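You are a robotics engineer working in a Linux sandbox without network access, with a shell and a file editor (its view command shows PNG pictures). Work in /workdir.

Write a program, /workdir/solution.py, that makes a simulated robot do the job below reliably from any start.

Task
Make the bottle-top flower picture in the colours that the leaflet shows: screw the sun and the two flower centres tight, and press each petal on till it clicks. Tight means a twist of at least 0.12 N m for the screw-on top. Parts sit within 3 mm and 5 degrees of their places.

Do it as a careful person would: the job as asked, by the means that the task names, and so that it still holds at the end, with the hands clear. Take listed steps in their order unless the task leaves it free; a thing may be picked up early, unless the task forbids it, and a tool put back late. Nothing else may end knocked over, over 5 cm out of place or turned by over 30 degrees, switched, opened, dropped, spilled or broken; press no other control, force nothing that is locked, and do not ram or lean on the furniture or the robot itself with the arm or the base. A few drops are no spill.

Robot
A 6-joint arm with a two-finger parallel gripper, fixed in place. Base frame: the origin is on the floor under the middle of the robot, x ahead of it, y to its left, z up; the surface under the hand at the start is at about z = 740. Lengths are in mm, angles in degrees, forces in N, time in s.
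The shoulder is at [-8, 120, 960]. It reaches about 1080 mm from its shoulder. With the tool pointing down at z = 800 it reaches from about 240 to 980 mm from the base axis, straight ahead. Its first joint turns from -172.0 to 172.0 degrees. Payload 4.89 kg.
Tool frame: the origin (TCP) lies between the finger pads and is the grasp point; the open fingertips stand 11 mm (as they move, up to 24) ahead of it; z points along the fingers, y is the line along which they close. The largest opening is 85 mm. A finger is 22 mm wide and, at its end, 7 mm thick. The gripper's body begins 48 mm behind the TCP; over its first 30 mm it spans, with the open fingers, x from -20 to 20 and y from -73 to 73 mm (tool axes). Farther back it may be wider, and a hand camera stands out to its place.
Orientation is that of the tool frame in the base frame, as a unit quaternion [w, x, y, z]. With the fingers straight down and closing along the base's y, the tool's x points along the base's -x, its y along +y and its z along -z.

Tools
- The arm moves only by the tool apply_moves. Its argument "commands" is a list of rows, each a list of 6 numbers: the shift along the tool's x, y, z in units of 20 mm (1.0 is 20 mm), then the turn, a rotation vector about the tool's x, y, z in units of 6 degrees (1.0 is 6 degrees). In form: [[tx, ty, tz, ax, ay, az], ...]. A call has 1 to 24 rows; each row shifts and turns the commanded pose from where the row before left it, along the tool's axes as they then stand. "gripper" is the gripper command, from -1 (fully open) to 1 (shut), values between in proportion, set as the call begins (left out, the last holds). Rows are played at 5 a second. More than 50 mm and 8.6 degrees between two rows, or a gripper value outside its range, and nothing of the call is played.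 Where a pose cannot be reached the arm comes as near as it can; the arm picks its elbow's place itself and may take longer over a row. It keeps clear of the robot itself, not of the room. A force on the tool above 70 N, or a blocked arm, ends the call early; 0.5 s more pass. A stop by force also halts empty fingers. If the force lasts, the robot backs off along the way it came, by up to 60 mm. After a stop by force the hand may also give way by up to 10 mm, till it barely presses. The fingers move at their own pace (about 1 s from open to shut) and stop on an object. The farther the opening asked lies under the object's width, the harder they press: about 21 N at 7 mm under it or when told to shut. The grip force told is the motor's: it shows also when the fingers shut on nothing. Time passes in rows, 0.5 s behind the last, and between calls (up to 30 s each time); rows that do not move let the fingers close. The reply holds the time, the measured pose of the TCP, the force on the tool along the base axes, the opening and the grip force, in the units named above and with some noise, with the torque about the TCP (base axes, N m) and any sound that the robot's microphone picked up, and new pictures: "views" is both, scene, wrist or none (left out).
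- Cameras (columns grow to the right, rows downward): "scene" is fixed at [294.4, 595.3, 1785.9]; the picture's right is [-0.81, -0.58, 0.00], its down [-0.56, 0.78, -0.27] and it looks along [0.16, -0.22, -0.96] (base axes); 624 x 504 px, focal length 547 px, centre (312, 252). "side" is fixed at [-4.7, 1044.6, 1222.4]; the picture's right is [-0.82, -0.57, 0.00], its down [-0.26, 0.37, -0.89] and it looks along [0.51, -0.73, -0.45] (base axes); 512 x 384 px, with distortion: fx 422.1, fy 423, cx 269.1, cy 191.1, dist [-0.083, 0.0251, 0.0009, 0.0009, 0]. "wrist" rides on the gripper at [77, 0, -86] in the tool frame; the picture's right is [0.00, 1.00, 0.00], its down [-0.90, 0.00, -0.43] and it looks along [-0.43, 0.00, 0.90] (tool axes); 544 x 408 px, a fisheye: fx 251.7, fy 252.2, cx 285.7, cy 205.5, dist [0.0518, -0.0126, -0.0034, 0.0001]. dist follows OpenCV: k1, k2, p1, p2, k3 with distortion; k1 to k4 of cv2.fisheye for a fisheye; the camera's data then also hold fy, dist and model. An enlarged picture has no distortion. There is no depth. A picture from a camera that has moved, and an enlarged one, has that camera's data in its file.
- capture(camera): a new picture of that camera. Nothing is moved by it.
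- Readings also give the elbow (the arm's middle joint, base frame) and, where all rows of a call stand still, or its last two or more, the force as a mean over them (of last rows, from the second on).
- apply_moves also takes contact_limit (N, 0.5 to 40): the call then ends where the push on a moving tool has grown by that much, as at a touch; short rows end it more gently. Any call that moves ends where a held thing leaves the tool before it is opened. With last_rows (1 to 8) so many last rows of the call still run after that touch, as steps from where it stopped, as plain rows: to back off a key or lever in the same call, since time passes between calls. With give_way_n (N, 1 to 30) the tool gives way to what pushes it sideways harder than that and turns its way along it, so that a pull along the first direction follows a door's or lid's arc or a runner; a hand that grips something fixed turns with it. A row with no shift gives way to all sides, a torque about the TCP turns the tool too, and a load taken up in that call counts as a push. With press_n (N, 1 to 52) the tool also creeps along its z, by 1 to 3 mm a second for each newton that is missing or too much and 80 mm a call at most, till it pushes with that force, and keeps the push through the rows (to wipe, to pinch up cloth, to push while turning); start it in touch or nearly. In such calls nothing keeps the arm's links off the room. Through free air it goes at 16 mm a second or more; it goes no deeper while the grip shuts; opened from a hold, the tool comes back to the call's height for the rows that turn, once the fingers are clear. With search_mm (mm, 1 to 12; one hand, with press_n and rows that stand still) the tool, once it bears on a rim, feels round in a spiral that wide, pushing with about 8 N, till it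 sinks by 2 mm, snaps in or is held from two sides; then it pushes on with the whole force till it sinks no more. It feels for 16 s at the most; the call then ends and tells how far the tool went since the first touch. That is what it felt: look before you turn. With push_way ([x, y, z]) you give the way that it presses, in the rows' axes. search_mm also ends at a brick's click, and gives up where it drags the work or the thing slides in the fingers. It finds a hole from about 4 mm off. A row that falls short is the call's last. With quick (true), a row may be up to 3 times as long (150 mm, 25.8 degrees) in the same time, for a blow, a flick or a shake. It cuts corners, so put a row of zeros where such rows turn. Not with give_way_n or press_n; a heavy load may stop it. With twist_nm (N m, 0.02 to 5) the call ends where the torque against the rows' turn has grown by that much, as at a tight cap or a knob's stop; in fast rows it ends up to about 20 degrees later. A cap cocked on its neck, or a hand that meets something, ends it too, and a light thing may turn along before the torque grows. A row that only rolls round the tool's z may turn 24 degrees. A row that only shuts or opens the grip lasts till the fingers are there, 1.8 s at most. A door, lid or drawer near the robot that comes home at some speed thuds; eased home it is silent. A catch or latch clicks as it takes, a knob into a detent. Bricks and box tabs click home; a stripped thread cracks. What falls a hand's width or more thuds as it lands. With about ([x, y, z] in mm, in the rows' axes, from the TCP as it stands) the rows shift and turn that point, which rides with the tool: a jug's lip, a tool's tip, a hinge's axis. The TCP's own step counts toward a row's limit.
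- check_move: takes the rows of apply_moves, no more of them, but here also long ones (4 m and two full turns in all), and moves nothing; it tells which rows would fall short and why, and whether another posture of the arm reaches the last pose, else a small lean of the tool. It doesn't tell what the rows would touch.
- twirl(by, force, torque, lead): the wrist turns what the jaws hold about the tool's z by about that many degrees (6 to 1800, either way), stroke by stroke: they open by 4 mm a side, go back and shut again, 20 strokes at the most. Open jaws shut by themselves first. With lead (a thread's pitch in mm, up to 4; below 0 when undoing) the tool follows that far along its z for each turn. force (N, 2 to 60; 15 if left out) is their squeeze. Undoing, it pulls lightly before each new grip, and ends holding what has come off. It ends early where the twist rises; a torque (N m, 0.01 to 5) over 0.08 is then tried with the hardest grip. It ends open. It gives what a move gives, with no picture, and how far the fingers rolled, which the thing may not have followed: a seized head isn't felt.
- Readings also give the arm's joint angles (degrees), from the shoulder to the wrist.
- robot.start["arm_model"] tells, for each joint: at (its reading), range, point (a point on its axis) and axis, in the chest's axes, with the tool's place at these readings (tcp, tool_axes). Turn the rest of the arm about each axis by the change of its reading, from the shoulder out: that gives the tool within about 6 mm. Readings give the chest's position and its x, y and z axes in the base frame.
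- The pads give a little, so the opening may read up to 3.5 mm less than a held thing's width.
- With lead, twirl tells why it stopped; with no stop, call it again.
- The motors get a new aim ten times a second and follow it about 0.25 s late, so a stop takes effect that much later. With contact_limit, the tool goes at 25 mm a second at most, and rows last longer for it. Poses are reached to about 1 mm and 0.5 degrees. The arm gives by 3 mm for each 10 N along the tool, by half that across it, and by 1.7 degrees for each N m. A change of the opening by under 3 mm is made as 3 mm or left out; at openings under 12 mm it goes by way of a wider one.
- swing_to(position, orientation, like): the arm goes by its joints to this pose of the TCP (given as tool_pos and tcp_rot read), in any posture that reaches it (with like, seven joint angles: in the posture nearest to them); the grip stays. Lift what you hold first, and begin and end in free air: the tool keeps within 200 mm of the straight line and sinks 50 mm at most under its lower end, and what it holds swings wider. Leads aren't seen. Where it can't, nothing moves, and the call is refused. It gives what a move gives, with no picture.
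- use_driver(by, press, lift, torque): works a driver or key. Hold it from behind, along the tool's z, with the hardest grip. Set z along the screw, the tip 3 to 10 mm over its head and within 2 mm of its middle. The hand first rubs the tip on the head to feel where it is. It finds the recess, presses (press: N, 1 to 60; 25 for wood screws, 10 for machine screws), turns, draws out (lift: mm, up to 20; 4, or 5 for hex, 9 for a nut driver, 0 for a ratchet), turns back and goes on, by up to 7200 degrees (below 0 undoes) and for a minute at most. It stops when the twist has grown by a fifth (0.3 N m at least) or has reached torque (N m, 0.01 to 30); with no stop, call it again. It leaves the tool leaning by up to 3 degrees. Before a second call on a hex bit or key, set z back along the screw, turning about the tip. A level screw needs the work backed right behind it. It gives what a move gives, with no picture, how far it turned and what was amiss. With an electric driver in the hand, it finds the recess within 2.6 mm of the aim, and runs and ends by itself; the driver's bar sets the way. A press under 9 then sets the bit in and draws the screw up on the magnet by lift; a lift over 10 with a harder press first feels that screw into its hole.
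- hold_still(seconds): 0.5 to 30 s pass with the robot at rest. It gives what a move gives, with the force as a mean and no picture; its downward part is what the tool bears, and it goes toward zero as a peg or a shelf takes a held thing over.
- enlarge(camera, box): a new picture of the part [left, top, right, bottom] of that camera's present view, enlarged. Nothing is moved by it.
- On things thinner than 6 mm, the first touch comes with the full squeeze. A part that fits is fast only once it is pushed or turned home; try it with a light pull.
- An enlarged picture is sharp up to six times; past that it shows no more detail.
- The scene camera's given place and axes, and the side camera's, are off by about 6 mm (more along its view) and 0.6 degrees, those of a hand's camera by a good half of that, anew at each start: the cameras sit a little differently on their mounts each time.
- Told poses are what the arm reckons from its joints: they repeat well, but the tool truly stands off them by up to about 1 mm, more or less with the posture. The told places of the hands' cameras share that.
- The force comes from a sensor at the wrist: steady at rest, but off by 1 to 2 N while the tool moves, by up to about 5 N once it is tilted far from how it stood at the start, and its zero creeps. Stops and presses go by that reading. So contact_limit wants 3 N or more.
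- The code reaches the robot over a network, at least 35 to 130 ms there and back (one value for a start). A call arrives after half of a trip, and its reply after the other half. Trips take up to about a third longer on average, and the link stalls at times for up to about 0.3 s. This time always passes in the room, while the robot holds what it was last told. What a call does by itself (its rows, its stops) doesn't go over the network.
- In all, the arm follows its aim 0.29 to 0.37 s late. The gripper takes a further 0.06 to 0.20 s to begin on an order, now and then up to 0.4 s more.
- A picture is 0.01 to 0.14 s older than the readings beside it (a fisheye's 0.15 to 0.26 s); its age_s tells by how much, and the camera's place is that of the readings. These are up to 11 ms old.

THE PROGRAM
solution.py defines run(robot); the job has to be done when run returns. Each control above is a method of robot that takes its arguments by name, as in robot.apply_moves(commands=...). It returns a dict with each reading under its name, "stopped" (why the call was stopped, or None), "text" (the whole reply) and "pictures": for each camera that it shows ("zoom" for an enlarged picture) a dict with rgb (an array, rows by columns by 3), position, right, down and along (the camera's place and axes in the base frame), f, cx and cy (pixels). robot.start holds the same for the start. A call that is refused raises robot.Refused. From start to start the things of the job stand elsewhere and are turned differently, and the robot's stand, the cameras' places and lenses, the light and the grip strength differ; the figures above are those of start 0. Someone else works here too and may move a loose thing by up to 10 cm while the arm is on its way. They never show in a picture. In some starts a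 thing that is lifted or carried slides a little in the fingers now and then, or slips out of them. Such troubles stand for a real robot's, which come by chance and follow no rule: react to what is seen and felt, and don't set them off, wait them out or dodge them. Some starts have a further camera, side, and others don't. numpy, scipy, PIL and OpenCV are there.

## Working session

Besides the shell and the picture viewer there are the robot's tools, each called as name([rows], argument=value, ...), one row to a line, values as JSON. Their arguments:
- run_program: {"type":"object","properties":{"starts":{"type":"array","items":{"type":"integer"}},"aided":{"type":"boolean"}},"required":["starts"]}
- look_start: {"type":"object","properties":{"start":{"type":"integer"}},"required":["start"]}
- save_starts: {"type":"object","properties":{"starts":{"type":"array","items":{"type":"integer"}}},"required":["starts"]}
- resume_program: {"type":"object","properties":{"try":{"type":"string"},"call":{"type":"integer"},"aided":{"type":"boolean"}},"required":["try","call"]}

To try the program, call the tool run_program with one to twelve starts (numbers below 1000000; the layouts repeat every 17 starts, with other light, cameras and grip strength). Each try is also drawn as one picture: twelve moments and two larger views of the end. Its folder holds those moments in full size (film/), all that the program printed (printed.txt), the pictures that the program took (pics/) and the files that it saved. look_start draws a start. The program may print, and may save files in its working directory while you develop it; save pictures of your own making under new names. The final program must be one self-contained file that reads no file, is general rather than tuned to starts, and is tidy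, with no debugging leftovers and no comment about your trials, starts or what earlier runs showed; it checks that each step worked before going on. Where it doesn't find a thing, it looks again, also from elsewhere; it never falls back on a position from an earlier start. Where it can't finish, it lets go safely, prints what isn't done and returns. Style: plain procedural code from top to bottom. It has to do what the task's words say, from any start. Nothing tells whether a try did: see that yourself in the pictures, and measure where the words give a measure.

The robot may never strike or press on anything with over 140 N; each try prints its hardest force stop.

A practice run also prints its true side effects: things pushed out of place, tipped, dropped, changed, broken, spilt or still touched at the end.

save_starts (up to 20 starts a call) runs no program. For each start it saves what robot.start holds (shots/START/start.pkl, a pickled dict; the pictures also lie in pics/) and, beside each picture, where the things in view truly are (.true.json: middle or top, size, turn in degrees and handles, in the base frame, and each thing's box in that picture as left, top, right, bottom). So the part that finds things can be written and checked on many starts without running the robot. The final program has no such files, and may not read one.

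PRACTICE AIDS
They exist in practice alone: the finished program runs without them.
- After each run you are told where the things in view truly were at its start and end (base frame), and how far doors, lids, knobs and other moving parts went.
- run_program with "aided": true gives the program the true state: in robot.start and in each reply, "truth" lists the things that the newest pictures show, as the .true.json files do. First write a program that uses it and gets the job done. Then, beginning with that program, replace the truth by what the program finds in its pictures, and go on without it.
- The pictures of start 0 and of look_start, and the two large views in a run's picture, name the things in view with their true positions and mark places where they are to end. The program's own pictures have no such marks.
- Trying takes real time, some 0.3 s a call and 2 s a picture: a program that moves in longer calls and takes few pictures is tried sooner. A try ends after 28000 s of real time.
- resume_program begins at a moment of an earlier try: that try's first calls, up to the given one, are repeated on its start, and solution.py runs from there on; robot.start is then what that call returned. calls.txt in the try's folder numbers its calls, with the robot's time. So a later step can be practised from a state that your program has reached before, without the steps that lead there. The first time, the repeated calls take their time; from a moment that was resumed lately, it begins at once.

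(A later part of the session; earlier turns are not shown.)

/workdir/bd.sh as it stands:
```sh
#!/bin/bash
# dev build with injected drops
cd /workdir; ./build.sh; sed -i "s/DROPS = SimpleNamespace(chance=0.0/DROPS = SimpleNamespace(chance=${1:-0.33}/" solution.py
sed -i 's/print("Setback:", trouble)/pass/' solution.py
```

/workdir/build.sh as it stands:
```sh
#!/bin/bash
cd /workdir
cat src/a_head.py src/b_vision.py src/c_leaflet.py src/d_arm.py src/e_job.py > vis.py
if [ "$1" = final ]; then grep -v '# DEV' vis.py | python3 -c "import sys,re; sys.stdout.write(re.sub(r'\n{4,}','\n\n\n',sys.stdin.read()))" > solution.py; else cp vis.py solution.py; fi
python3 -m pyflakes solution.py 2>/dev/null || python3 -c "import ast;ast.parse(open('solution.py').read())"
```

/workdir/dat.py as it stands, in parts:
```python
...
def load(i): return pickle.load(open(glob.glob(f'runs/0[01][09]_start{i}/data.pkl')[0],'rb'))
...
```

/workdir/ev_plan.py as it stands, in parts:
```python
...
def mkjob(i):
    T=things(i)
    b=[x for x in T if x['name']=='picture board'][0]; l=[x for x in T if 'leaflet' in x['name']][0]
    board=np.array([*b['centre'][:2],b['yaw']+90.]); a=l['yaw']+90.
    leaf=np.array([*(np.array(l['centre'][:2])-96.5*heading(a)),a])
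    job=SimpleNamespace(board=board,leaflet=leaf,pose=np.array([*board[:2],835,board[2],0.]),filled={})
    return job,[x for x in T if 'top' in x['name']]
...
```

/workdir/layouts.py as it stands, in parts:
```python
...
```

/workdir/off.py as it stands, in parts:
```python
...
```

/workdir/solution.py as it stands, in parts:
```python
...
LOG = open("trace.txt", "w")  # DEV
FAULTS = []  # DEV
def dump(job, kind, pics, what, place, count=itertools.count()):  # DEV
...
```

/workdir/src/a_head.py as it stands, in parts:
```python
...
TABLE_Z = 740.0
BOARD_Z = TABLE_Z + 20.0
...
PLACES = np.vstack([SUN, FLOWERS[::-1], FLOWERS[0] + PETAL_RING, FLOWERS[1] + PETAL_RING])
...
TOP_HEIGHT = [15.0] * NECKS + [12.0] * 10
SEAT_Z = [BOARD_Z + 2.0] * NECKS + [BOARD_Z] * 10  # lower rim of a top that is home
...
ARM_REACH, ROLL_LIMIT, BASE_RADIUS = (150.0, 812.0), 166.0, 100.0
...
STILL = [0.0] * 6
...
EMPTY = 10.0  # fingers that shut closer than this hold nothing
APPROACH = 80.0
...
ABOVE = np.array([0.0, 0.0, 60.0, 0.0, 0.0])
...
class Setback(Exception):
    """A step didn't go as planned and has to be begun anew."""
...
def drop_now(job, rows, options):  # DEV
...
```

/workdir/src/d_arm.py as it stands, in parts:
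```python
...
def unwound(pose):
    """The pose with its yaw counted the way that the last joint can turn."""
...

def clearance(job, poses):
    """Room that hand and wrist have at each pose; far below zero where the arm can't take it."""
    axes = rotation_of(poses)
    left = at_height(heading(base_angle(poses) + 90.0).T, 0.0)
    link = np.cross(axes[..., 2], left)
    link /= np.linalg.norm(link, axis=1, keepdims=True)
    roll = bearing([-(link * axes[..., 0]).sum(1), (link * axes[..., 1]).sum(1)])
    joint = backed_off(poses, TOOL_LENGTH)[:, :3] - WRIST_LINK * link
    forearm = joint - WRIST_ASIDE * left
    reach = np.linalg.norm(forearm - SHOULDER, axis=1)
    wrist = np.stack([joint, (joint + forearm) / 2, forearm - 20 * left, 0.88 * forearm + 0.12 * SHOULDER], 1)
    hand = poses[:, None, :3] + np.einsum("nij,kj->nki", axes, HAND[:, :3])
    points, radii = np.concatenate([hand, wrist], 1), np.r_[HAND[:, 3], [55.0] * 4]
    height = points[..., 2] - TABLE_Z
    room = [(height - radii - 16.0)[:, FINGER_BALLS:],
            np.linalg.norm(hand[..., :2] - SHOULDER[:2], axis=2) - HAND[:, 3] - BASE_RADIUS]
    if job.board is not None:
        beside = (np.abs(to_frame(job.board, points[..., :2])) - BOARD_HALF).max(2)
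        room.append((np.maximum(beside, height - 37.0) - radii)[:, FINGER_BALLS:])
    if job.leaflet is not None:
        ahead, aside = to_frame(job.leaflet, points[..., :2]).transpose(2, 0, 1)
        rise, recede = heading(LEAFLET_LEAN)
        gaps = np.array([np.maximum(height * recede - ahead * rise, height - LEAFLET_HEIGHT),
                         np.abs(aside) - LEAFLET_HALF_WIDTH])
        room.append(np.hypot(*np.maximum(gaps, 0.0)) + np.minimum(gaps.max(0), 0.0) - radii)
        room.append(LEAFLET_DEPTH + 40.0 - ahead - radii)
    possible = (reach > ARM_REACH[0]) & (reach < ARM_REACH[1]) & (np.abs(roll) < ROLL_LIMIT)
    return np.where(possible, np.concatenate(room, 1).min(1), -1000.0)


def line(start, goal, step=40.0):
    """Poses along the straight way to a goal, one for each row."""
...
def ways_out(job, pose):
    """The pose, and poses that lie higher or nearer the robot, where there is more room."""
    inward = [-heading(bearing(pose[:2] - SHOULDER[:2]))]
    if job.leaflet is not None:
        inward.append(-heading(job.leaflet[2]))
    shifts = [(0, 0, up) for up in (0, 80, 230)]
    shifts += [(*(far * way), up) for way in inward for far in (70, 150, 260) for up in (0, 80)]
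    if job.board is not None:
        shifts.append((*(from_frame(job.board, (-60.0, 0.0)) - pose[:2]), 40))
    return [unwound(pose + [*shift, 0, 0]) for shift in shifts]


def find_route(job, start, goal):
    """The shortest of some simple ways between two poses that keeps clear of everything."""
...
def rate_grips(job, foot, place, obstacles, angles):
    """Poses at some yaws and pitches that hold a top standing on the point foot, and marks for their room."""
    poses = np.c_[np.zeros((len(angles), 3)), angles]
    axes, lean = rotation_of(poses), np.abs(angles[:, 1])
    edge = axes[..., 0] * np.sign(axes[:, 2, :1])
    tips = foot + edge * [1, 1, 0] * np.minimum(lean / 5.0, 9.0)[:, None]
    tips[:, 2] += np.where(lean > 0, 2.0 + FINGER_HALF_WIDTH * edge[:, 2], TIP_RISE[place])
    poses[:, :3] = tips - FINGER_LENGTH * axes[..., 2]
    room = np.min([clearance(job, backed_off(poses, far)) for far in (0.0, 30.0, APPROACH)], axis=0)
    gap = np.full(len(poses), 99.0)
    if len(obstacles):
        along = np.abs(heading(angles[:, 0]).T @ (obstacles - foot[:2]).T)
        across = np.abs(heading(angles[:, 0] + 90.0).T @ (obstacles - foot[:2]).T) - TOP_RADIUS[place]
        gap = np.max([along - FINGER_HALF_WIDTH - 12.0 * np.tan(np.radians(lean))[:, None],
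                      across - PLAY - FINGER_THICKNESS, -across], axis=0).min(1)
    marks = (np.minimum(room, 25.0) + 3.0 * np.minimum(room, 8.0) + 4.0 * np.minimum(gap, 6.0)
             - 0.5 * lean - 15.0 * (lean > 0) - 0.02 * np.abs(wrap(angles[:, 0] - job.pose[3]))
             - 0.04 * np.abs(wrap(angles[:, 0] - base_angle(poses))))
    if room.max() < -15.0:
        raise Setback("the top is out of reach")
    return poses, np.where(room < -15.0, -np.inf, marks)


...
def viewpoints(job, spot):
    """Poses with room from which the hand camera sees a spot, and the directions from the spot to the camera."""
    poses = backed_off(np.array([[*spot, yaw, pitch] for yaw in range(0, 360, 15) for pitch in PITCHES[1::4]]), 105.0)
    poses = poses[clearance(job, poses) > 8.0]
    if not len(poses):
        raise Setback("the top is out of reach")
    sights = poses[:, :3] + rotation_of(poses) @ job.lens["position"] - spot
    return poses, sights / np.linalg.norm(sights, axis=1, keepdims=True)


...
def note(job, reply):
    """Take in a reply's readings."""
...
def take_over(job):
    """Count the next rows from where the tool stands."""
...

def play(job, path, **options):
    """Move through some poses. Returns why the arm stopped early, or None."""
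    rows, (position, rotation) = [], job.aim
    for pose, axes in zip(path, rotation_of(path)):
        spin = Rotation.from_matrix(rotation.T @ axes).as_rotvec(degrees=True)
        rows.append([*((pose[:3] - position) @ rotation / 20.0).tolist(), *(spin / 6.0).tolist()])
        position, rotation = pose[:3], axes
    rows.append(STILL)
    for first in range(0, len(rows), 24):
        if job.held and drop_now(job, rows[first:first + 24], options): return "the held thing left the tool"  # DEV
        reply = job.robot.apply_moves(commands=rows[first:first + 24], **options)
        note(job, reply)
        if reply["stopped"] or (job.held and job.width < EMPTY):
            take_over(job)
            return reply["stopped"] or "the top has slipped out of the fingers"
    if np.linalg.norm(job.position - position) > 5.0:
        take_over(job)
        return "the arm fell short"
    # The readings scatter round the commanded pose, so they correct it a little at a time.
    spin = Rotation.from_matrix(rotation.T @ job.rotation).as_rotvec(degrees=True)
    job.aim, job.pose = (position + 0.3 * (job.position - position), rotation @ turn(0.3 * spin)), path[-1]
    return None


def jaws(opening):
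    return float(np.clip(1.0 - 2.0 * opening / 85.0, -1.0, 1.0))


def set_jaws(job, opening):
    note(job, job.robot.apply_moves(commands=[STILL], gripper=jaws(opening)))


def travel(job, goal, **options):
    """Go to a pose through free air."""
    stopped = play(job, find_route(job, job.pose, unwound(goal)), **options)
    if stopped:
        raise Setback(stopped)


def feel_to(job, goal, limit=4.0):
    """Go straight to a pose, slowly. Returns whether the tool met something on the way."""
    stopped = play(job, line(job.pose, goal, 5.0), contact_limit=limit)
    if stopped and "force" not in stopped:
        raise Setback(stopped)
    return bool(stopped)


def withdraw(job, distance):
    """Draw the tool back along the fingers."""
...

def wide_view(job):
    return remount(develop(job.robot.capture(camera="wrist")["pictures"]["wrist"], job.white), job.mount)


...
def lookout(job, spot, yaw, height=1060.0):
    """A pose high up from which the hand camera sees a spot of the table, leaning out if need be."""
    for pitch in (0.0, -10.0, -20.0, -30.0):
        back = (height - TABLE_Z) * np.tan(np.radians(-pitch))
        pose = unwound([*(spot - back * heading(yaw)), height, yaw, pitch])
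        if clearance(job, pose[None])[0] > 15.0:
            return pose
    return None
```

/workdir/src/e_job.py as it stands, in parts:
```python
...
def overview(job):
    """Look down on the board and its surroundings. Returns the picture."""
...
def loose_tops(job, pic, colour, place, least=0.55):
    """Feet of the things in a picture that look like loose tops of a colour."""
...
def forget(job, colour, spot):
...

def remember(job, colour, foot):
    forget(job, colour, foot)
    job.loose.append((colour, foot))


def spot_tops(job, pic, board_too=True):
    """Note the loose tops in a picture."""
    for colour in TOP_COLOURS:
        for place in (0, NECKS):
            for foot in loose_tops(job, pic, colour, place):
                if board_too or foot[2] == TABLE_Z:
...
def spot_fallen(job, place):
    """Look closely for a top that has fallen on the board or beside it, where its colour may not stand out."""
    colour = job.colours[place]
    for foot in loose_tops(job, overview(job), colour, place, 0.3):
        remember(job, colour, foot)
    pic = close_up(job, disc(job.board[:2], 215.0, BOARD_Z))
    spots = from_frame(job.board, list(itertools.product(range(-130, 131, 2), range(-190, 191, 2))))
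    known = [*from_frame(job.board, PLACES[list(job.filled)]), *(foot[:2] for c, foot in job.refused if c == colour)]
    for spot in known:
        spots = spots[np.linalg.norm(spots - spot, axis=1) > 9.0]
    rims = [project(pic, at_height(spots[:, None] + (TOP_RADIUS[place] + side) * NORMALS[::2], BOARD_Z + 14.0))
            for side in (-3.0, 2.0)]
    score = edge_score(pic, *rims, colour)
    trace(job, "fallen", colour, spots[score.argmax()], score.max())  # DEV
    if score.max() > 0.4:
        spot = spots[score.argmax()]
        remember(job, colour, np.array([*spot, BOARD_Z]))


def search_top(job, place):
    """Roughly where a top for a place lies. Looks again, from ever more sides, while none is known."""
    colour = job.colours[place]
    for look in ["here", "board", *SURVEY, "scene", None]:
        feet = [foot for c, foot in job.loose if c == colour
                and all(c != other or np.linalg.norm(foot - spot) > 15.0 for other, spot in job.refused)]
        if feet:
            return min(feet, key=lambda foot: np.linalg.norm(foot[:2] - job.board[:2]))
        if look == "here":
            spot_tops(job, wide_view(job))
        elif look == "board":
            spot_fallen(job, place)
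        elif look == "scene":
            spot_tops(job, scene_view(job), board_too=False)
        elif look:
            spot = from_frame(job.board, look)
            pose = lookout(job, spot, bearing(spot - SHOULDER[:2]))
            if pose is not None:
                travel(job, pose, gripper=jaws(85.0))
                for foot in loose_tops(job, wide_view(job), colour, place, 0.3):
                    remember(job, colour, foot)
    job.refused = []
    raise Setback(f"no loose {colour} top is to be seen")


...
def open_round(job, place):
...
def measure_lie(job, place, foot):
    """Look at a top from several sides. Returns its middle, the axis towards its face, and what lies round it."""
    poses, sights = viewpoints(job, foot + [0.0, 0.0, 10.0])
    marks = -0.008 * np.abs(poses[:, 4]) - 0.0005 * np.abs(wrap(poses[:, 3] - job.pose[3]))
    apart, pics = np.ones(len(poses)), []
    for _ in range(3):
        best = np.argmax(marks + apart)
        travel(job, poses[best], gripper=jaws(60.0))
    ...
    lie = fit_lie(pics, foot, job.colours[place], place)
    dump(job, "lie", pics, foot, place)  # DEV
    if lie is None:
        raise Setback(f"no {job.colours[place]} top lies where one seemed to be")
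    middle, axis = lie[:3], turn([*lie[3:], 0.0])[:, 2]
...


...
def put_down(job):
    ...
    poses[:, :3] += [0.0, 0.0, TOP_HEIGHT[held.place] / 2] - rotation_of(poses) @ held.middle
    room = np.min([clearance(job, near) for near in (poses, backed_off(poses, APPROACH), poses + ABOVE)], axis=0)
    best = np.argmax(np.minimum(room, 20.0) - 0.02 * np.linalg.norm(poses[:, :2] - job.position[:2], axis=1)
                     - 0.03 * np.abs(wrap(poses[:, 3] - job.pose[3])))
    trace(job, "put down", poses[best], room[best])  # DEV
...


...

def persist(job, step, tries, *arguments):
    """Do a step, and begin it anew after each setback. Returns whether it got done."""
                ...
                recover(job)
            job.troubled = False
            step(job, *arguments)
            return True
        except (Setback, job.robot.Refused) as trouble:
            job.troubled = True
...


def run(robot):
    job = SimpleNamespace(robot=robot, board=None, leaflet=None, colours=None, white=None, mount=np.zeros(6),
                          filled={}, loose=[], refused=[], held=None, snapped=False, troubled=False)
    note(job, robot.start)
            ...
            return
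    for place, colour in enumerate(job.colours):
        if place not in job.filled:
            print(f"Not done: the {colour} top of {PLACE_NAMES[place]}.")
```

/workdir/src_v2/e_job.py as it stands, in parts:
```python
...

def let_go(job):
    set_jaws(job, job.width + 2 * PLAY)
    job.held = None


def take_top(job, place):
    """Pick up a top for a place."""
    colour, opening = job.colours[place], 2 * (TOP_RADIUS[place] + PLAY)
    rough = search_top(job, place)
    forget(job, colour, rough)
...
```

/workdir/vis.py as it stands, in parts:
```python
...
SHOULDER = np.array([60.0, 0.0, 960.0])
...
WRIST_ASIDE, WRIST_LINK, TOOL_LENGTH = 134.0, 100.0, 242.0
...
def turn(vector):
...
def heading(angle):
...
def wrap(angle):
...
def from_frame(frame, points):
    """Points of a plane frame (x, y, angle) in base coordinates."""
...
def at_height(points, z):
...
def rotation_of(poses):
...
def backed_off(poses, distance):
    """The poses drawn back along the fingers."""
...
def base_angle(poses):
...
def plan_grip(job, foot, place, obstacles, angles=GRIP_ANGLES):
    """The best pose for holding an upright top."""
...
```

```bash
cd /workdir && cat > ev_body.py <<'E'
from off import *
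import pickle,re
d=pickle.load(open('runs/023_start6/checks.pkl','rb'))
def feats(poses):
    axes = rotation_of(poses)
    left = at_height(heading(base_angle(poses) + 90.0).T, 0.0)
    link = np.cross(axes[..., 2], left)
    link /= np.linalg.norm(link, axis=1, keepdims=True)
    wc=backed_off(poses, TOOL_LENGTH)[:, :3]
    joint = wc - WRIST_LINK * link
    forearm = joint - WRIST_ASIDE * left
    reach = np.linalg.norm(forearm - SHOULDER, axis=1)
    return wc,joint,forearm,reach
P=np.array([x[0] for x in d]); bad=np.array(['short' in x[2]['text'] for x in d])
wc,j,f,reach=feats(P)
rad=lambda p:np.linalg.norm(p[:,:2]-SHOULDER[:2],axis=1)
o=np.argsort(rad(wc))
np.set_printoptions(precision=0,suppress=True,linewidth=200)
for k in o[:75]:
    print('BAD' if bad[k] else '   ',P[k],'wc r %.0f z %.0f'%(rad(wc)[k],wc[k,2]),'j r %.0f z %.0f'%(rad(j)[k],j[k,2]),'f r %.0f z %.0f'%(rad(f)[k],f[k,2]),'reach %.0f'%reach[k], re.findall(r'short by ([\d.]+)',d[k][2]['text']))
print('other bad')
for k in o[75:]:
    if bad[k]: print('BAD',P[k],'wc r %.0f z %.0f'%(rad(wc)[k],wc[k,2]),'j r %.0f z %.0f'%(rad(j)[k],j[k,2]),'f r %.0f z %.0f'%(rad(f)[k],f[k,2]),'reach %.0f'%reach[k], re.findall(r'short by ([\d.]+)',d[k][2]['text']))
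E
python3 ev_body.py
```

```text
BAD [345.  53. 770. 154.  60.] wc r 175 z 891 j r 145 z 809 f r 56 z 809 reach 162 ['15.0']
BAD [317. 105. 770. 160.  60.] wc r 185 z 891 j r 149 z 813 f r 65 z 813 reach 161 ['17.0']
BAD [ 288. -211.  770.  100.   60.] wc r 191 z 891 j r 156 z 809 f r 79 z 809 reach 171 ['8.0']
BAD [339. -22. 755. 130.  60.] wc r 201 z 876 j r 157 z 803 f r 81 z 803 reach 176 ['11.0']
BAD [212. 228. 770. 184.  60.] wc r 222 z 891 j r 165 z 830 f r 97 z 830 reach 162 ['5.0']
BAD [110. 227. 850.  26.   0.] wc r 232 z 1092 j r 161 z 1092 f r 90 z 1092 reach 160 ['34.0']
BAD [132. 225. 850.  43.   0.] wc r 236 z 1092 j r 164 z 1092 f r 95 z 1092 reach 162 ['18.0']
    [ 128. -260.  850.  -21.  -15.] wc r 238 z 1084 j r 165 z 1089 f r 96 z 1089 reach 161 []
BAD [418. -70. 755. 136.  45.] wc r 240 z 926 j r 184 z 858 f r 126 z 858 reach 162 ['20.0']
BAD [ 188. -360.  770.   74.   60.] wc r 243 z 891 j r 198 z 808 f r 146 z 808 reach 211 ['9.0']
    [ 294.  -67.  850. -188.    0.] wc r 243 z 1092 j r 169 z 1092 f r 103 z 1092 reach 167 []
BAD [ 198. -438.  850. -245.   60.] wc r 254 z 971 j r 202 z 894 f r 151 z 894 reach 165 ['12.0']
    [ 122. -246.  850. -117.    0.] wc r 254 z 1092 j r 177 z 1092 f r 116 z 1092 reach 176 []
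    [ 332.  -31.  850. -120.   45.] wc r 257 z 1021 j r 192 z 1079 f r 138 z 1079 reach 182 []
    [239. 181. 850. -35. -27.] wc r 259 z 1066 j r 182 z 1051 f r 123 z 1051 reach 153 []
    [266. 157. 850. -47. -15.] wc r 260 z 1084 j r 182 z 1074 f r 124 z 1074 reach 168 []
    [ 95. 228. 850. 174. -27.] wc r 260 z 1066 j r 188 z 1106 f r 132 z 1106 reach 196 []
BAD [ 186. -444.  755. -241.   60.] wc r 262 z 876 j r 205 z 805 f r 155 z 805 reach 219 ['12.0']
    [404. 116. 850. 152.  60.] wc r 265 z 971 j r 209 z 897 f r 161 z 897 reach 173 []
    [184. 234. 850. 170.   0.] wc r 265 z 1092 j r 186 z 1092 f r 129 z 1092 reach 184 []
    [ 297.  -41.  755. -111.   45.] wc r 266 z 926 j r 204 z 991 f r 154 z 991 reach 157 []
    [ 353.  323.  770. -138.   45.] wc r 267 z 941 j r 207 z 873 f r 158 z 873 reach 180 []
BAD [ 408.  257.  755. -115.   60.] wc r 268 z 876 j r 191 z 849 f r 136 z 849 reach 175 ['10.0']
    [ 383.  117.  850. -108.   60.] wc r 270 z 971 j r 208 z 1036 f r 158 z 1036 reach 176 []
    [247. 195. 850.  27.   0.] wc r 270 z 1092 j r 190 z 1092 f r 135 z 1092 reach 189 []
    [199. 194. 850. -60. -15.] wc r 271 z 1084 j r 190 z 1087 f r 135 z 1087 reach 185 []
    [225. 161. 755. -59.  60.] wc r 272 z 876 j r 227 z 960 f r 183 z 960 reach 183 []
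    [ 250. -202.  770.   33.  -15.] wc r 273 z 1004 j r 193 z 1018 f r 139 z 1018 reach 151 []
    [ 347.  238.  850. -111.   30.] wc r 273 z 1060 j r 194 z 1041 f r 140 z 1041 reach 162 []
BAD [ 226. -289.  755.   64.   60.] wc r 275 z 876 j r 208 z 817 f r 159 z 817 reach 214 ['21.0']
    [ 417. -174.  755. -208.   30.] wc r 276 z 965 j r 203 z 919 f r 152 z 919 reach 158 []
    [294. 223. 850. 165.  45.] wc r 276 z 1021 j r 202 z 978 f r 151 z 978 reach 152 []
    [293.  40. 770. -94.  60.] wc r 277 z 891 j r 231 z 975 f r 188 z 975 reach 189 []
    [275. 169. 770. -62.  30.] wc r 278 z 980 j r 201 z 1017 f r 150 z 1017 reach 161 []
    [379.  17. 770. 124.  60.] wc r 278 z 891 j r 206 z 841 f r 157 z 841 reach 196 []
    [ 325. -230.  755.   94.   30.] wc r 278 z 965 j r 204 z 921 f r 154 z 921 reach 158 []
    [ 89. 335. 770. -39.  60.] wc r 279 z 891 j r 218 z 960 f r 172 z 960 reach 172 []
    [ 236. -216.  850.   31.    0.] wc r 279 z 1092 j r 197 z 1092 f r 144 z 1092 reach 196 []
    [424. -54. 850. 123.  60.] wc r 280 z 971 j r 220 z 900 f r 175 z 900 reach 184 []
    [ 213. -257.  850. -129.  -27.] wc r 280 z 1066 j r 200 z 1043 f r 148 z 1043 reach 170 []
    [325. 216. 850.  34. -15.] wc r 280 z 1084 j r 200 z 1060 f r 149 z 1060 reach 179 []
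    [271. 276. 850. 180.  45.] wc r 280 z 1021 j r 209 z 970 f r 160 z 970 reach 160 []
    [ 281.  419.  770. -101.   60.] wc r 280 z 891 j r 218 z 824 f r 172 z 824 reach 219 []
    [402. 186. 770.  35. -27.] wc r 280 z 986 j r 204 z 948 f r 154 z 948 reach 154 []
BAD [ 211. -201.  755.   41.  -27.] wc r 281 z 971 j r 205 z 1009 f r 155 z 1009 reach 163 ['27.0']
BAD [364. -77. 755. 104.  60.] wc r 283 z 876 j r 208 z 833 f r 159 z 833 reach 203 ['8.0']
    [ 269. -321.  755.  -79.  -27.] wc r 284 z 971 j r 210 z 925 f r 161 z 925 reach 165 []
    [309.   4. 755.  98. -27.] wc r 284 z 971 j r 208 z 1010 f r 159 z 1010 reach 167 []
    [ 292. -249.  770. -173.   30.] wc r 286 z 980 j r 204 z 991 f r 153 z 991 reach 157 []
    [372. 271. 770. -99.  60.] wc r 287 z 891 j r 206 z 909 f r 156 z 909 reach 164 []
BAD [ 175. -219.  770. -165.   60.] wc r 288 z 891 j r 240 z 974 f r 199 z 974 reach 200 ['5.0']
BAD [417. 159. 770. 158.  60.] wc r 288 z 891 j r 231 z 817 f r 188 z 817 reach 237 ['3.0']
    [237. 280. 755. -63.  60.] wc r 289 z 876 j r 229 z 947 f r 186 z 947 reach 187 []
    [ 406.  198.  770. -129.   30.] wc r 289 z 980 j r 209 z 950 f r 161 z 950 reach 161 []
    [ 171. -392.  755. -242.   30.] wc r 290 z 965 j r 212 z 926 f r 164 z 926 reach 168 []
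    [247. 223. 755. 142.   0.] wc r 291 z 997 j r 207 z 997 f r 158 z 997 reach 163 []
    [302. 163. 770.  56.   0.] wc r 292 z 1012 j r 208 z 1012 f r 159 z 1012 reach 167 []
    [268. 139. 770. -61.  45.] wc r 292 z 941 j r 228 z 1006 f r 184 z 1006 reach 190 []
    [ 286. -211.  850.   71.   60.] wc r 293 z 971 j r 213 z 940 f r 166 z 940 reach 167 []
BAD [ 254. -173.  770. -145.   60.] wc r 293 z 891 j r 244 z 974 f r 204 z 974 reach 205 ['19.0']
    [147. 349. 755. 202.  45.] wc r 294 z 926 j r 220 z 876 f r 175 z 876 reach 194 []
BAD [ 187. -194.  755. -239.  -15.] wc r 295 z 989 j r 213 z 1012 f r 165 z 1012 reach 173 ['13.0']
    [ 241. -236.  755.  -11.    0.] wc r 298 z 997 j r 213 z 997 f r 166 z 997 reach 170 []
    [150. 349. 755.  28. -27.] wc r 298 z 971 j r 219 z 933 f r 173 z 933 reach 175 []
    [ 521.  210.  770. -149.   60.] wc r 299 z 891 j r 248 z 810 f r 208 z 810 reach 257 []
    [339. 111. 850.  38.   0.] wc r 300 z 1092 j r 215 z 1092 f r 169 z 1092 reach 214 []
    [326. 187. 850. 148.  30.] wc r 300 z 1060 j r 218 z 1034 f r 172 z 1034 reach 187 []
    [ 467. -141.  770. -159.   60.] wc r 301 z 891 j r 217 z 899 f r 170 z 899 reach 181 []
    [456. 211. 770. 173.  60.] wc r 302 z 891 j r 253 z 808 f r 214 z 808 reach 262 []
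    [ 385. -154.  770.   26.  -27.] wc r 303 z 986 j r 218 z 989 f r 172 z 989 reach 174 []
    [282. 304. 850. 189.  30.] wc r 304 z 1060 j r 226 z 1017 f r 182 z 1017 reach 191 []
    [120. 298. 850.  76.   0.] wc r 304 z 1092 j r 219 z 1092 f r 173 z 1092 reach 218 []
    [ 394.   43.  770. -110.   60.] wc r 305 z 891 j r 244 z 963 f r 204 z 963 reach 204 []
    [ 383. -133.  755. -142.   60.] wc r 305 z 876 j r 242 z 945 f r 201 z 945 reach 202 []
    [336. 130. 770. -33.   0.] wc r 305 z 1012 j r 220 z 1012 f r 174 z 1012 reach 182 []
other bad
BAD [ 113. -278.  755. -186.  -27.] wc r 333 z 971 j r 245 z 981 f r 205 z 981 reach 206 ['4.0']
BAD [ 167. -454.  755. -215.   60.] wc r 340 z 876 j r 251 z 874 f r 213 z 874 reach 229 ['13.0']
BAD [ 148. -313.  770. -171.   60.] wc r 364 z 891 j r 309 z 971 f r 278 z 971 reach 278 ['34.0']
BAD [ 382. -424.  770.   53.   60.] wc r 515 z 891 j r 422 z 867 f r 400 z 867 reach 411 ['5.0']
BAD [ 380. -439.  770.   52.   60.] wc r 528 z 891 j r 435 z 869 f r 413 z 869 reach 423 ['4.0']
BAD [487. 383. 850. 149.  60.] wc r 550 z 971 j r 458 z 943 f r 438 z 943 reach 438 ['8.0']
BAD [ 463. -478.  770.   57.   60.] wc r 599 z 891 j r 506 z 862 f r 488 z 862 reach 498 ['5.0']
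BAD [682. 184. 770. 126.  60.] wc r 612 z 891 j r 522 z 854 f r 505 z 854 reach 516 ['12.0']
BAD [ 407. -568.  770.   52.   60.] wc r 625 z 891 j r 535 z 852 f r 518 z 852 reach 529 ['7.0']
BAD [183. 630. 755. 181.  60.] wc r 631 z 876 j r 536 z 859 f r 519 z 859 reach 528 ['8.0']
BAD [668. 285. 755. 130.  60.] wc r 650 z 876 j r 555 z 851 f r 539 z 851 reach 550 ['6.0']
BAD [ 737. -141.  755.   91.   60.] wc r 677 z 876 j r 581 z 856 f r 565 z 856 reach 575 ['11.0']
BAD [795. -27. 850.  97.  60.] wc r 733 z 971 j r 635 z 962 f r 621 z 962 reach 621 ['3.0']
BAD [750. 304. 850. 126.  60.] wc r 738 z 971 j r 642 z 951 f r 628 z 951 reach 628 ['10.0']
BAD [807. 229. 755. 117.  60.] wc r 772 z 876 j r 675 z 862 f r 662 z 862 reach 669 ['9.0']
```

```bash
cd /workdir && cat >> ev_body.py <<'E'
print()
rel=wrap(P[:,3]-base_angle(P))
for pit in (60,45):
    m=(P[:,4]==pit)&(reach>280)
    o=np.argsort(rel[m])
    print(pit,' '.join('%s%.0f(%.0f)'%('*' if b else '',r,q) for r,b,q in zip(rel[m][o],bad[m][o],reach[m][o]) if 60<abs(r)<150))
from ev_plan import mkjob
mins=[]
for i in range(17):
    job,tops=mkjob(i)
    for t in tops:
        place=0 if t['size'][0]>35 else 1 if t['name'].startswith('screw') else 3
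        foot=np.array([*t['centre'][:2],740.])
        g=plan_grip(job,foot,place,[])
        mins.append((feats(np.array([g,backed_off(g,80)]))[3].min(),i,*g))
for m in sorted(mins)[:10]: print(np.array(m))
print(sorted(mins)[-1])
E
python3 ev_body.py | tail -16
```

```text
BAD [750. 304. 850. 126.  60.] wc r 738 z 971 j r 642 z 951 f r 628 z 951 reach 628 ['10.0']
BAD [807. 229. 755. 117.  60.] wc r 772 z 876 j r 675 z 862 f r 662 z 862 reach 669 ['9.0']

60 -146(378) -144(533) -142(492) -140(457) -134(310) -130(469) -127(324) -125(514) -124(485) -119(465) -118(433) -118(473) -117(330) -114(466) -114(561) -111(572) -108(514) -106(552) -104(324) -100(401) -98(452) -97(598) -96(391) -91(353) -90(547) -88(480) -86(578) -85(335) -82(401) -81(510) -80(342) -76(476) -75(406) -74(445) -72(465) -72(407) -70(621) -70(294) -68(697) -66(381) -65(669) -64(551) -64(525) -64(328) -63(608) -63(707) -62(567) -61(632) -60(604) 61(466) 61(364) 62(655) 62(579) 63(551) 63(755) 65(786) 66(646) 66(671) 67(717) 67(655) 68(547) 68(293) 69(388) 69(488) 71(757) 72(694) 73(656) 73(342) 74(531) 74(621) 76(521) 77(681) 77(666) 77(320) 78(284) 79(702) 81(512) 82(565) 83(727) 83(419) 84(379) 85(644) 85(470) 88(504) 88(370) 88(604) 91(328) *93(621) 94(310) 94(327) *95(669) *96(528) 96(301) *97(575) *97(628) *98(423) *98(411) *99(550) *100(438) *100(498) 100(284) *103(516) *104(529) 107(288) 116(431) 117(437) 117(623) 117(620) 118(408) 119(601) 120(601) 120(538) 121(324) 125(489) 127(313) 128(479) 128(437) 131(569) 133(366) 140(422) 142(430) 143(488) 147(462) 147(435) 148(296) 149(499)
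45 -149(516) -147(311) -143(553) -140(463) -136(332) -134(403) -133(420) -133(503) -132(512) -131(482) -127(303) -124(376) -117(443) -114(299) -108(547) -105(485) -103(465) -99(564) -97(295) -87(482) -79(630) -78(438) -74(414) -73(538) -73(546) -68(412) -68(637) -61(656) 61(557) 62(428) 63(501) 65(411) 70(318) 71(399) 74(475) 82(320) 83(463) 84(699) 84(289) 84(291) 85(619) 93(684) 95(386) 98(594) 98(452) 109(327) 112(367) 116(534) 121(458) 129(443) 141(566) 149(466) 149(386)
[181.   7. 306. 179. 771.   9.   0.]
[216.  14. 372. 129. 767.  -0.   0.]
[243.   9. 414. -80. 771. -33.   0.]
[244.  12. 346. 226. 767.  15.   0.]
[261.  16. 437.  53. 767. -12.   0.]
[269.   6. 414. 157. 771.   3.   0.]
[271.   3. 390. 208. 767.  12.   0.]
[274.   0. 407. 184. 767.   6.   0.]
[277.  15. 411. 184. 767.   6.   0.]
[278.  10. 456. -18. 771. -21.   0.]
(np.float64(806.9946456625312), 12, np.float64(757.7265427257082), np.float64(623.7134846737106), np.float64(767.0183385847828), np.float64(78.0), np.float64(-6.0))
```

```bash
cd /workdir && ls runs | tail -12; cat drops.sh; grep -n -B14 -m2 "is stuck" runs/021_start13/trace.txt | cut -c1-230; grep -c "is stuck" runs/021_start*/trace.txt
```

```text
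020_start41
020_start42
020_start43
020_start44
020_start45
020_start48
021_start11
021_start13
021_start5
021_start6
022_start6
023_start6
#!/bin/bash
# compact story of the rescues in a run
grep -E "DROP|SETBACK| lie |truth|righting|put down|left the tool" runs/$1/trace.txt | sed -E 's/ +/ /g; s/([0-9]\.[0-9])[0-9]+/\1/g; s/the commanded pose.*//' | awk '{k=$1 $2 $3 $4 $5; if(k==p && $1=="SETBACK"){n++} else {if(n)print "  x"n; n=0; print}; p=k} END{if(n)print "  x"n}' | grep -v "SETBACK the held thing left" | cut -c1-${2:-125}
109-   . 529.4 [614.9, -424.4, 795.3] [-3.7, 3.6, 22.5] 0.0  snap None
110-   == place 5
111-   top purple [ 535.51 -168.62] [-0.15 -0.03] [1.]
112-   dip 0.06522269
113-   grip [ 535.51 -168.62  767.    -33.      0.  ] [41.]
114-   top purple [ 535.63 -168.92] [ 0.12 -0.3 ] [0.98]
115-   DROP [ 535.6 -168.5  812.2]
116-   SETBACK the held thing left the tool [ 535.6  -168.7   811.7   -33.25   -0.21]
117-   fallen purple [ 594.56 -467.03] 0.6393122
118-   lie purple [ 604.26 -471.78  766.11   -0.15    0.06] [1.   0.96 0.94] [ 9.7  -4.74  6.11]
119-   truth [605.0, -472.0, 766.0] 0
120-   dip 0.16760203
121-   righting [ 604.26 -471.78  766.11] [0. 0. 1.] [ 604.26 -471.78  787.    -30.      0.  ] 0.02
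122-   . 587.2 [603.6, -470.9, 787.4] [-1.2, 1.1, 0.6] 29.9   stopped in row 3: touch
123:   SETBACK the fallen top is stuck [ 603.46 -470.82  837.4   -30.13   -0.19]
--
156-   . 675.2 [535.1, -430.8, 795.3] [-3.9, 4.3, 21.0] 0.0  snap None
157-   == place 7
158-   top pink [ 261.09 -846.08] [-0.08  0.04] [1.]
159-   dip 0.0278098
160-   grip [ 261.09 -846.08  767.    -84.      0.  ] [41.]
161-   top pink [ 261.24 -846.19] [ 0.15 -0.11] [1.]
162-   DROP [ 262.1 -845.7  792.1]
163-   SETBACK the held thing left the tool [ 262.   -846.    792.2   -84.16    0.32]
164-   fallen pink [ 603.41 -419.36] 0.58310056
165-   lie pink [ 613.78 -421.77  766.08    0.49    0.66] [1.   1.   0.92] [10.37 -2.41  6.08]
166-   truth [615.0, -422.0, 766.0] 0
167-   dip 0.04230793
168-   righting [ 613.78 -421.77  766.08] [ 0.01 -0.01  1.  ] [ 613.78 -421.77  787.     -6.      0.  ] -0.7
169-   . 733.2 [613.3, -421.5, 787.0] [-0.2, 0.0, 0.6] 29.7   stopped in row 2: touch
170:   SETBACK the fallen top is stuck [ 613.5  -421.52  837.     -5.96    0.23]
runs/021_start11/trace.txt:2
runs/021_start13/trace.txt:2
runs/021_start5/trace.txt:2
runs/021_start6/trace.txt:0
```

```bash
cd /workdir && for s in 5 6 11 13; do echo == $s; grep -n -B7 "no white top lies\|no [a-z]* top lies" runs/021_start$s/trace.txt | cut -c1-200 | head -60; done
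```

```text
== 5
26-   grip [536.91  85.11 771.   -63.     0.  ] [24.]
27-   top white [537.01  84.73] [ 0.1  -0.38] [1.]
28-   DROP [537.4  85.2 796.9]
29-   SETBACK the held thing left the tool [537.4   85.3  796.7  -62.93  -0.12]
30-   fallen white [687.7  149.41] 0.61238796
31-   lie white [691.54 146.79 784.04 -64.97  -7.19] [0.29 0.6  0.08] [ 3.84 -2.62 24.04]
32-   truth [712.0, 171.0, 770.0] 0
33:   SETBACK no white top lies where one seemed to be [ 698.75  190.66  865.92 -105.    -24.  ]
== 6
== 11
25-   grip [ 641.55 -431.29  771.    -48.      0.  ] [29.42]
26-   top white [ 641.54 -431.53] [-0.01 -0.23] [1.]
27-   DROP [ 694.3 -324.9  841.4]
28-   SETBACK the held thing left the tool [ 694.3  -324.9   841.4   -30.13    0.08]
29-   fallen white [ 786.4  -193.08] 0.6885772
30-   lie white [ 794.26 -191.75  764.13   17.97   69.34] [0.29 0.15 0.19] [7.86 1.33 4.13]
31-   truth [766.0, -328.0, 770.0] 0
32:   SETBACK no white top lies where one seemed to be [ 816.6  -162.88  865.92 -135.    -24.  ]
33-   lie white [ 782.81 -357.83  766.03   89.06   47.48] [0.29 0.38 0.48] [ -9.84 -10.92   6.03]
34-   truth [766.0, -328.0, 770.0] 0
35:   SETBACK no white top lies where one seemed to be [ 781.6  -388.16  865.92   75.    -24.  ]
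== 13
```

```bash
cd /workdir && cp -r src src_v3 && python3 - <<'E'
import re
def sub(f,a,b,n=1):
    s=open(f).read(); assert s.count(a)>=1,(f,a); 
    if n==1: assert s.count(a)==1,(f,a,s.count(a))
    open(f,'w').write(s.replace(a,b))
D='src/d_arm.py'; J='src/e_job.py'; H='src/a_head.py'
sub(D,'''    possible = (reach > ARM_REACH[0]) & (reach < ARM_REACH[1]) & (np.abs(roll) < ROLL_LIMIT)
    return np.where(possible, np.concatenate(room, 1).min(1), -1000.0)
''','''    yaws, pitches = wrap(poses[:, 3] - base_angle(poses)), poses[:, 4]
    folded = (reach < ARM_REACH[0] + 1.6 * np.abs(pitches)) | ((pitches > 47.0) & (np.abs(yaws - 100.0) < 18.0))
    possible = ~folded & (reach < ARM_REACH[1]) & (np.abs(roll) < ROLL_LIMIT)
    return np.where(possible, np.concatenate(room, 1).min(1), -1000.0)


def goal_room(job, poses):
    """The clearance of poses to go to, marked down near those that the arm has failed to reach."""
    room = clearance(job, poses)
    for pose in job.shunned:
        room -= 40.0 * ((np.linalg.norm(poses[:, :3] - pose[:3], axis=1) < 60.0)
                        & (np.abs(wrap(poses[:, 3:] - pose[3:])).max(1) < 15.0))
    return room
''')
sub(D,'''    """The pose, and poses that lie higher or nearer the robot, where there is more room."""''','''    """The pose, and poses that lie higher, nearer the robot or upright, where there is more room."""''')
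sub(D,'''    return [unwound(pose + [*shift, 0, 0]) for shift in shifts]''','''    return [unwound(pose + [*shift, 0, 0]) for shift in shifts] + [unwound(pose + [0, 0, 80, 0, -pose[4]])]''')
sub(D,'''    room = np.min([clearance(job, backed_off(poses, far)) for far''','''    room = np.min([goal_room(job, backed_off(poses, far)) for far''')
sub(D,'''    poses = poses[clearance(job, poses) > 8.0]''','''    poses = poses[goal_room(job, poses) > 8.0]''')
sub(D,'''        if clearance(job, pose[None])[0] > 15.0:''','''        if goal_room(job, pose[None])[0] > 15.0:''')
s=open(D).read()
a=s.index('def play(job'); b=s.index('def jaws(')
s=s[:a]+'''def play(job, path, **options):
    """Move through some poses. Returns whether a touch, asked for by contact_limit, ended the move."""
    rows, (position, rotation) = [], job.aim
    for pose, axes in zip(path, rotation_of(path)):
        spin = Rotation.from_matrix(rotation.T @ axes).as_rotvec(degrees=True)
        rows.append([*((pose[:3] - position) @ rotation / 20.0).tolist(), *(spin / 6.0).tolist()])
        position, rotation = pose[:3], axes
    rows.append(STILL)
    for first in range(0, len(rows), 24):
        if job.held and drop_now(job, rows[first:first + 24], options): raise Setback("the held thing left the tool")  # DEV
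        reply = job.robot.apply_moves(commands=rows[first:first + 24], **options)
        note(job, reply)
        take_over(job)
        stopped = reply["stopped"] or ""
        if job.held and (job.width < EMPTY or "left the tool" in stopped):
            raise Setback("the top has slipped out of the fingers")
        if "contact_limit" in options and "force" in stopped:
            return True
        if stopped:
            break
    if stopped or np.linalg.norm(job.position - position) > 5.0:
        job.shunned.append(path[-1])
        raise Setback(stopped or "the arm fell short")
    # The readings scatter round the commanded pose, so they correct it a little at a time.
    spin = Rotation.from_matrix(rotation.T @ job.rotation).as_rotvec(degrees=True)
    job.aim, job.pose = (position + 0.3 * (job.position - position), rotation @ turn(0.3 * spin)), path[-1]
    return False


'''+s[b:]
a=s.index('def travel(job'); b=s.index('def wide_view(')
s=s[:a]+'''def travel(job, goal, **options):
    """Go to a pose through free air."""
    play(job, find_route(job, job.pose, unwound(goal)), **options)


def feel_to(job, goal, limit=4.0):
    """Go straight to a pose, slowly. Returns whether the tool met something on the way."""
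    return play(job, line(job.pose, goal, 5.0), contact_limit=limit)


def withdraw(job, distance):
    """Draw the tool back along the fingers."""
    play(job, line(job.pose, backed_off(job.pose, distance), 20.0))


'''+s[b:]
open(D,'w').write(s)

sub(J,'''def remember(job, colour, foot):
    forget(job, colour, foot)
    job.loose.append((colour, foot))
''','''def remember(job, colour, foot):
    forget(job, colour, foot)
    job.loose.append((colour, foot))


def known_tops(job, colour):
    """Feet of the loose tops of a colour that have been noted and haven't failed a closer look."""
    return [foot for c, foot in job.loose if c == colour
            and all(c != other or np.linalg.norm(foot - spot) > 15.0 for other, spot in job.refused)]
''')
sub(J,'''    colour = job.colours[place]
    for foot in loose_tops(job, overview(job), colour, place, 0.3):
        remember(job, colour, foot)
    pic = close_up''','''    colour = job.colours[place]
    for view in (wide_view, overview):
        for foot in loose_tops(job, view(job), colour, place, 0.3):
            remember(job, colour, foot)
    if len(known_tops(job, colour)) >= job.colours.count(colour) - list(job.filled.values()).count(colour):
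        return
    pic = close_up''')
sub(J,'''    known = [*from_frame(job.board, PLACES[list(job.filled)]), *(foot[:2] for c, foot in job.refused if c == colour)]
    for spot in known:
        spots = spots[np.linalg.norm(spots - spot, axis=1) > 9.0]
''','''    for c, spot in [*zip(job.filled.values(), from_frame(job.board, PLACES[list(job.filled)])), *job.refused]:
        if c == colour:
            spots = spots[np.linalg.norm(spots - spot[:2], axis=1) > 16.0]
''')
sub(J,'''        spot = spots[score.argmax()]
        remember(job, colour, np.array([*spot, BOARD_Z]))''','''        remember(job, colour, np.array([*spots[score.argmax()], BOARD_Z]))''')
sub(J,'''        feet = [foot for c, foot in job.loose if c == colour
                and all(c != other or np.linalg.norm(foot - spot) > 15.0 for other, spot in job.refused)]
        if feet:''','''        feet = known_tops(job, colour)
        if feet:''')
sub(J,'''    if lie is None:
        raise Setback(f"no {job.colours[place]} top lies''','''    fitted = [[*from_frame(job.board, PLACES[p]), SEAT_Z[p] + TOP_HEIGHT[p] / 2] for p in job.filled]
    if lie is None or any(np.linalg.norm(lie[:3] - middle) < 6.0 for middle in fitted):
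        raise Setback(f"no loose {job.colours[place]} top lies''')
sub(J,'''    room = np.min([clearance(job, near) for near in (poses, backed_off(poses, APPROACH), poses + ABOVE)], axis=0)
    best = np.argmax(np.minimum(room, 20.0) - 0.02 * np.linalg.norm(poses[:, :2] - job.position[:2], axis=1)
''','''    room = sum(np.minimum(goal_room(job, near), 20.0)
               for near in (poses, poses + ABOVE / 3, poses + ABOVE, backed_off(poses, APPROACH)))
    best = np.argmax(room - 0.02 * np.linalg.norm(poses[:, :2] - job.position[:2], axis=1)
''')
sub(J,'''def persist(job, step''','''def let_go(job):
    """The last resort for a top that is still held: lower it where it is, till it rests, and open."""
    if job.held:
        feel_to(job, np.array([*job.pose[:2], TABLE_Z + 10.0, *job.pose[3:]]), 3.0)
        open_round(job, job.held.place)
        withdraw(job, APPROACH)


def persist(job, step''')
sub(J,'''filled={}, loose=[], refused=[], held=None,''','''filled={}, loose=[], refused=[], shunned=[], held=None,''')
sub(J,'''            return
    for place, colour in enumerate(job.colours):''','''            return
    job.troubled = False
    persist(job, let_go, 2)
    for place, colour in enumerate(job.colours):''')
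E
./build.sh; sed -i 's/filled={})/filled={},shunned=[])/' ev_plan.py
cat > ev_body2.py <<'E'
from off import *
from ev_plan import mkjob
import pickle
d=pickle.load(open('runs/023_start6/checks.pkl','rb'))
P=np.array([x[0] for x in d]); bad=np.array(['short' in x[2]['text'] for x in d])
job,_=mkjob(6)
c=clearance(job,P)
print('bad still allowed',P[bad&(c>-500)].round(), 'good forbidden',(~bad&(c<-500)).sum())
E
python3 ev_body2.py; cat off.py
```

```text
bad still allowed [[ 148. -313.  770. -171.   60.]
 [ 113. -278.  755. -186.  -27.]
 [ 110.  227.  850.   26.    0.]
 [ 132.  225.  850.   43.    0.]] good forbidden 81
import json,glob,os,re,builtins
_open=builtins.open
src=open('/workdir/vis.py').read().replace('LOG = open("trace.txt", "w")','import sys; LOG = sys.stdout')
exec(compile(src,'vis.py','exec'))
from geo import show
np.set_printoptions(precision=2,suppress=True,linewidth=200)
def raw(f):
    j=json.load(open(f[:-4]+'.json')); j=j.get('camera',j) if isinstance(j.get('camera'),dict) else j
    if j.get('dist') is not None: j['dist']=np.array(j['dist'],float)
    return dict(j,rgb=cv2.imread(f)[...,::-1].copy())
def pics(run,kind='*'): return sorted(glob.glob(f'/workdir/runs/{run}/pics/*_{kind}.png'))
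def setup(run):
    t=open(f'/workdir/runs/{run}/trace.txt').read()
    x=np.array(re.search(r'calibrate \[(.*?)\]',t).group(1).split(),float)
    p=develop(raw(pics(run,'zoom')[0])); white=board_white(p,x[:3])
    m=re.search(r'leaflet \[(.*?)\]',t)
    job=SimpleNamespace(board=x[:3],mount=x[3:],white=white,filled={},leaflet=np.array(m.group(1).split(),float) if m else None,loose=[],refused=[],pose=np.zeros(5))
    job.get=lambda f: remount(develop(raw(f),white),x[3:])
    return job
```

```bash
cd /workdir && ./bd.sh 0.33 && sed -i 's/^FAULTS = \[\]/FAULTS = ["screw", "weak", "deaf"]/' solution.py && grep -n "^FAULTS\|^DROPS" solution.py | cut -c1-100
```

```text
82:FAULTS = ["screw", "weak", "deaf"]  # DEV
89:DROPS = SimpleNamespace(chance=0.33, rng=None, done=set())  # DEV
```

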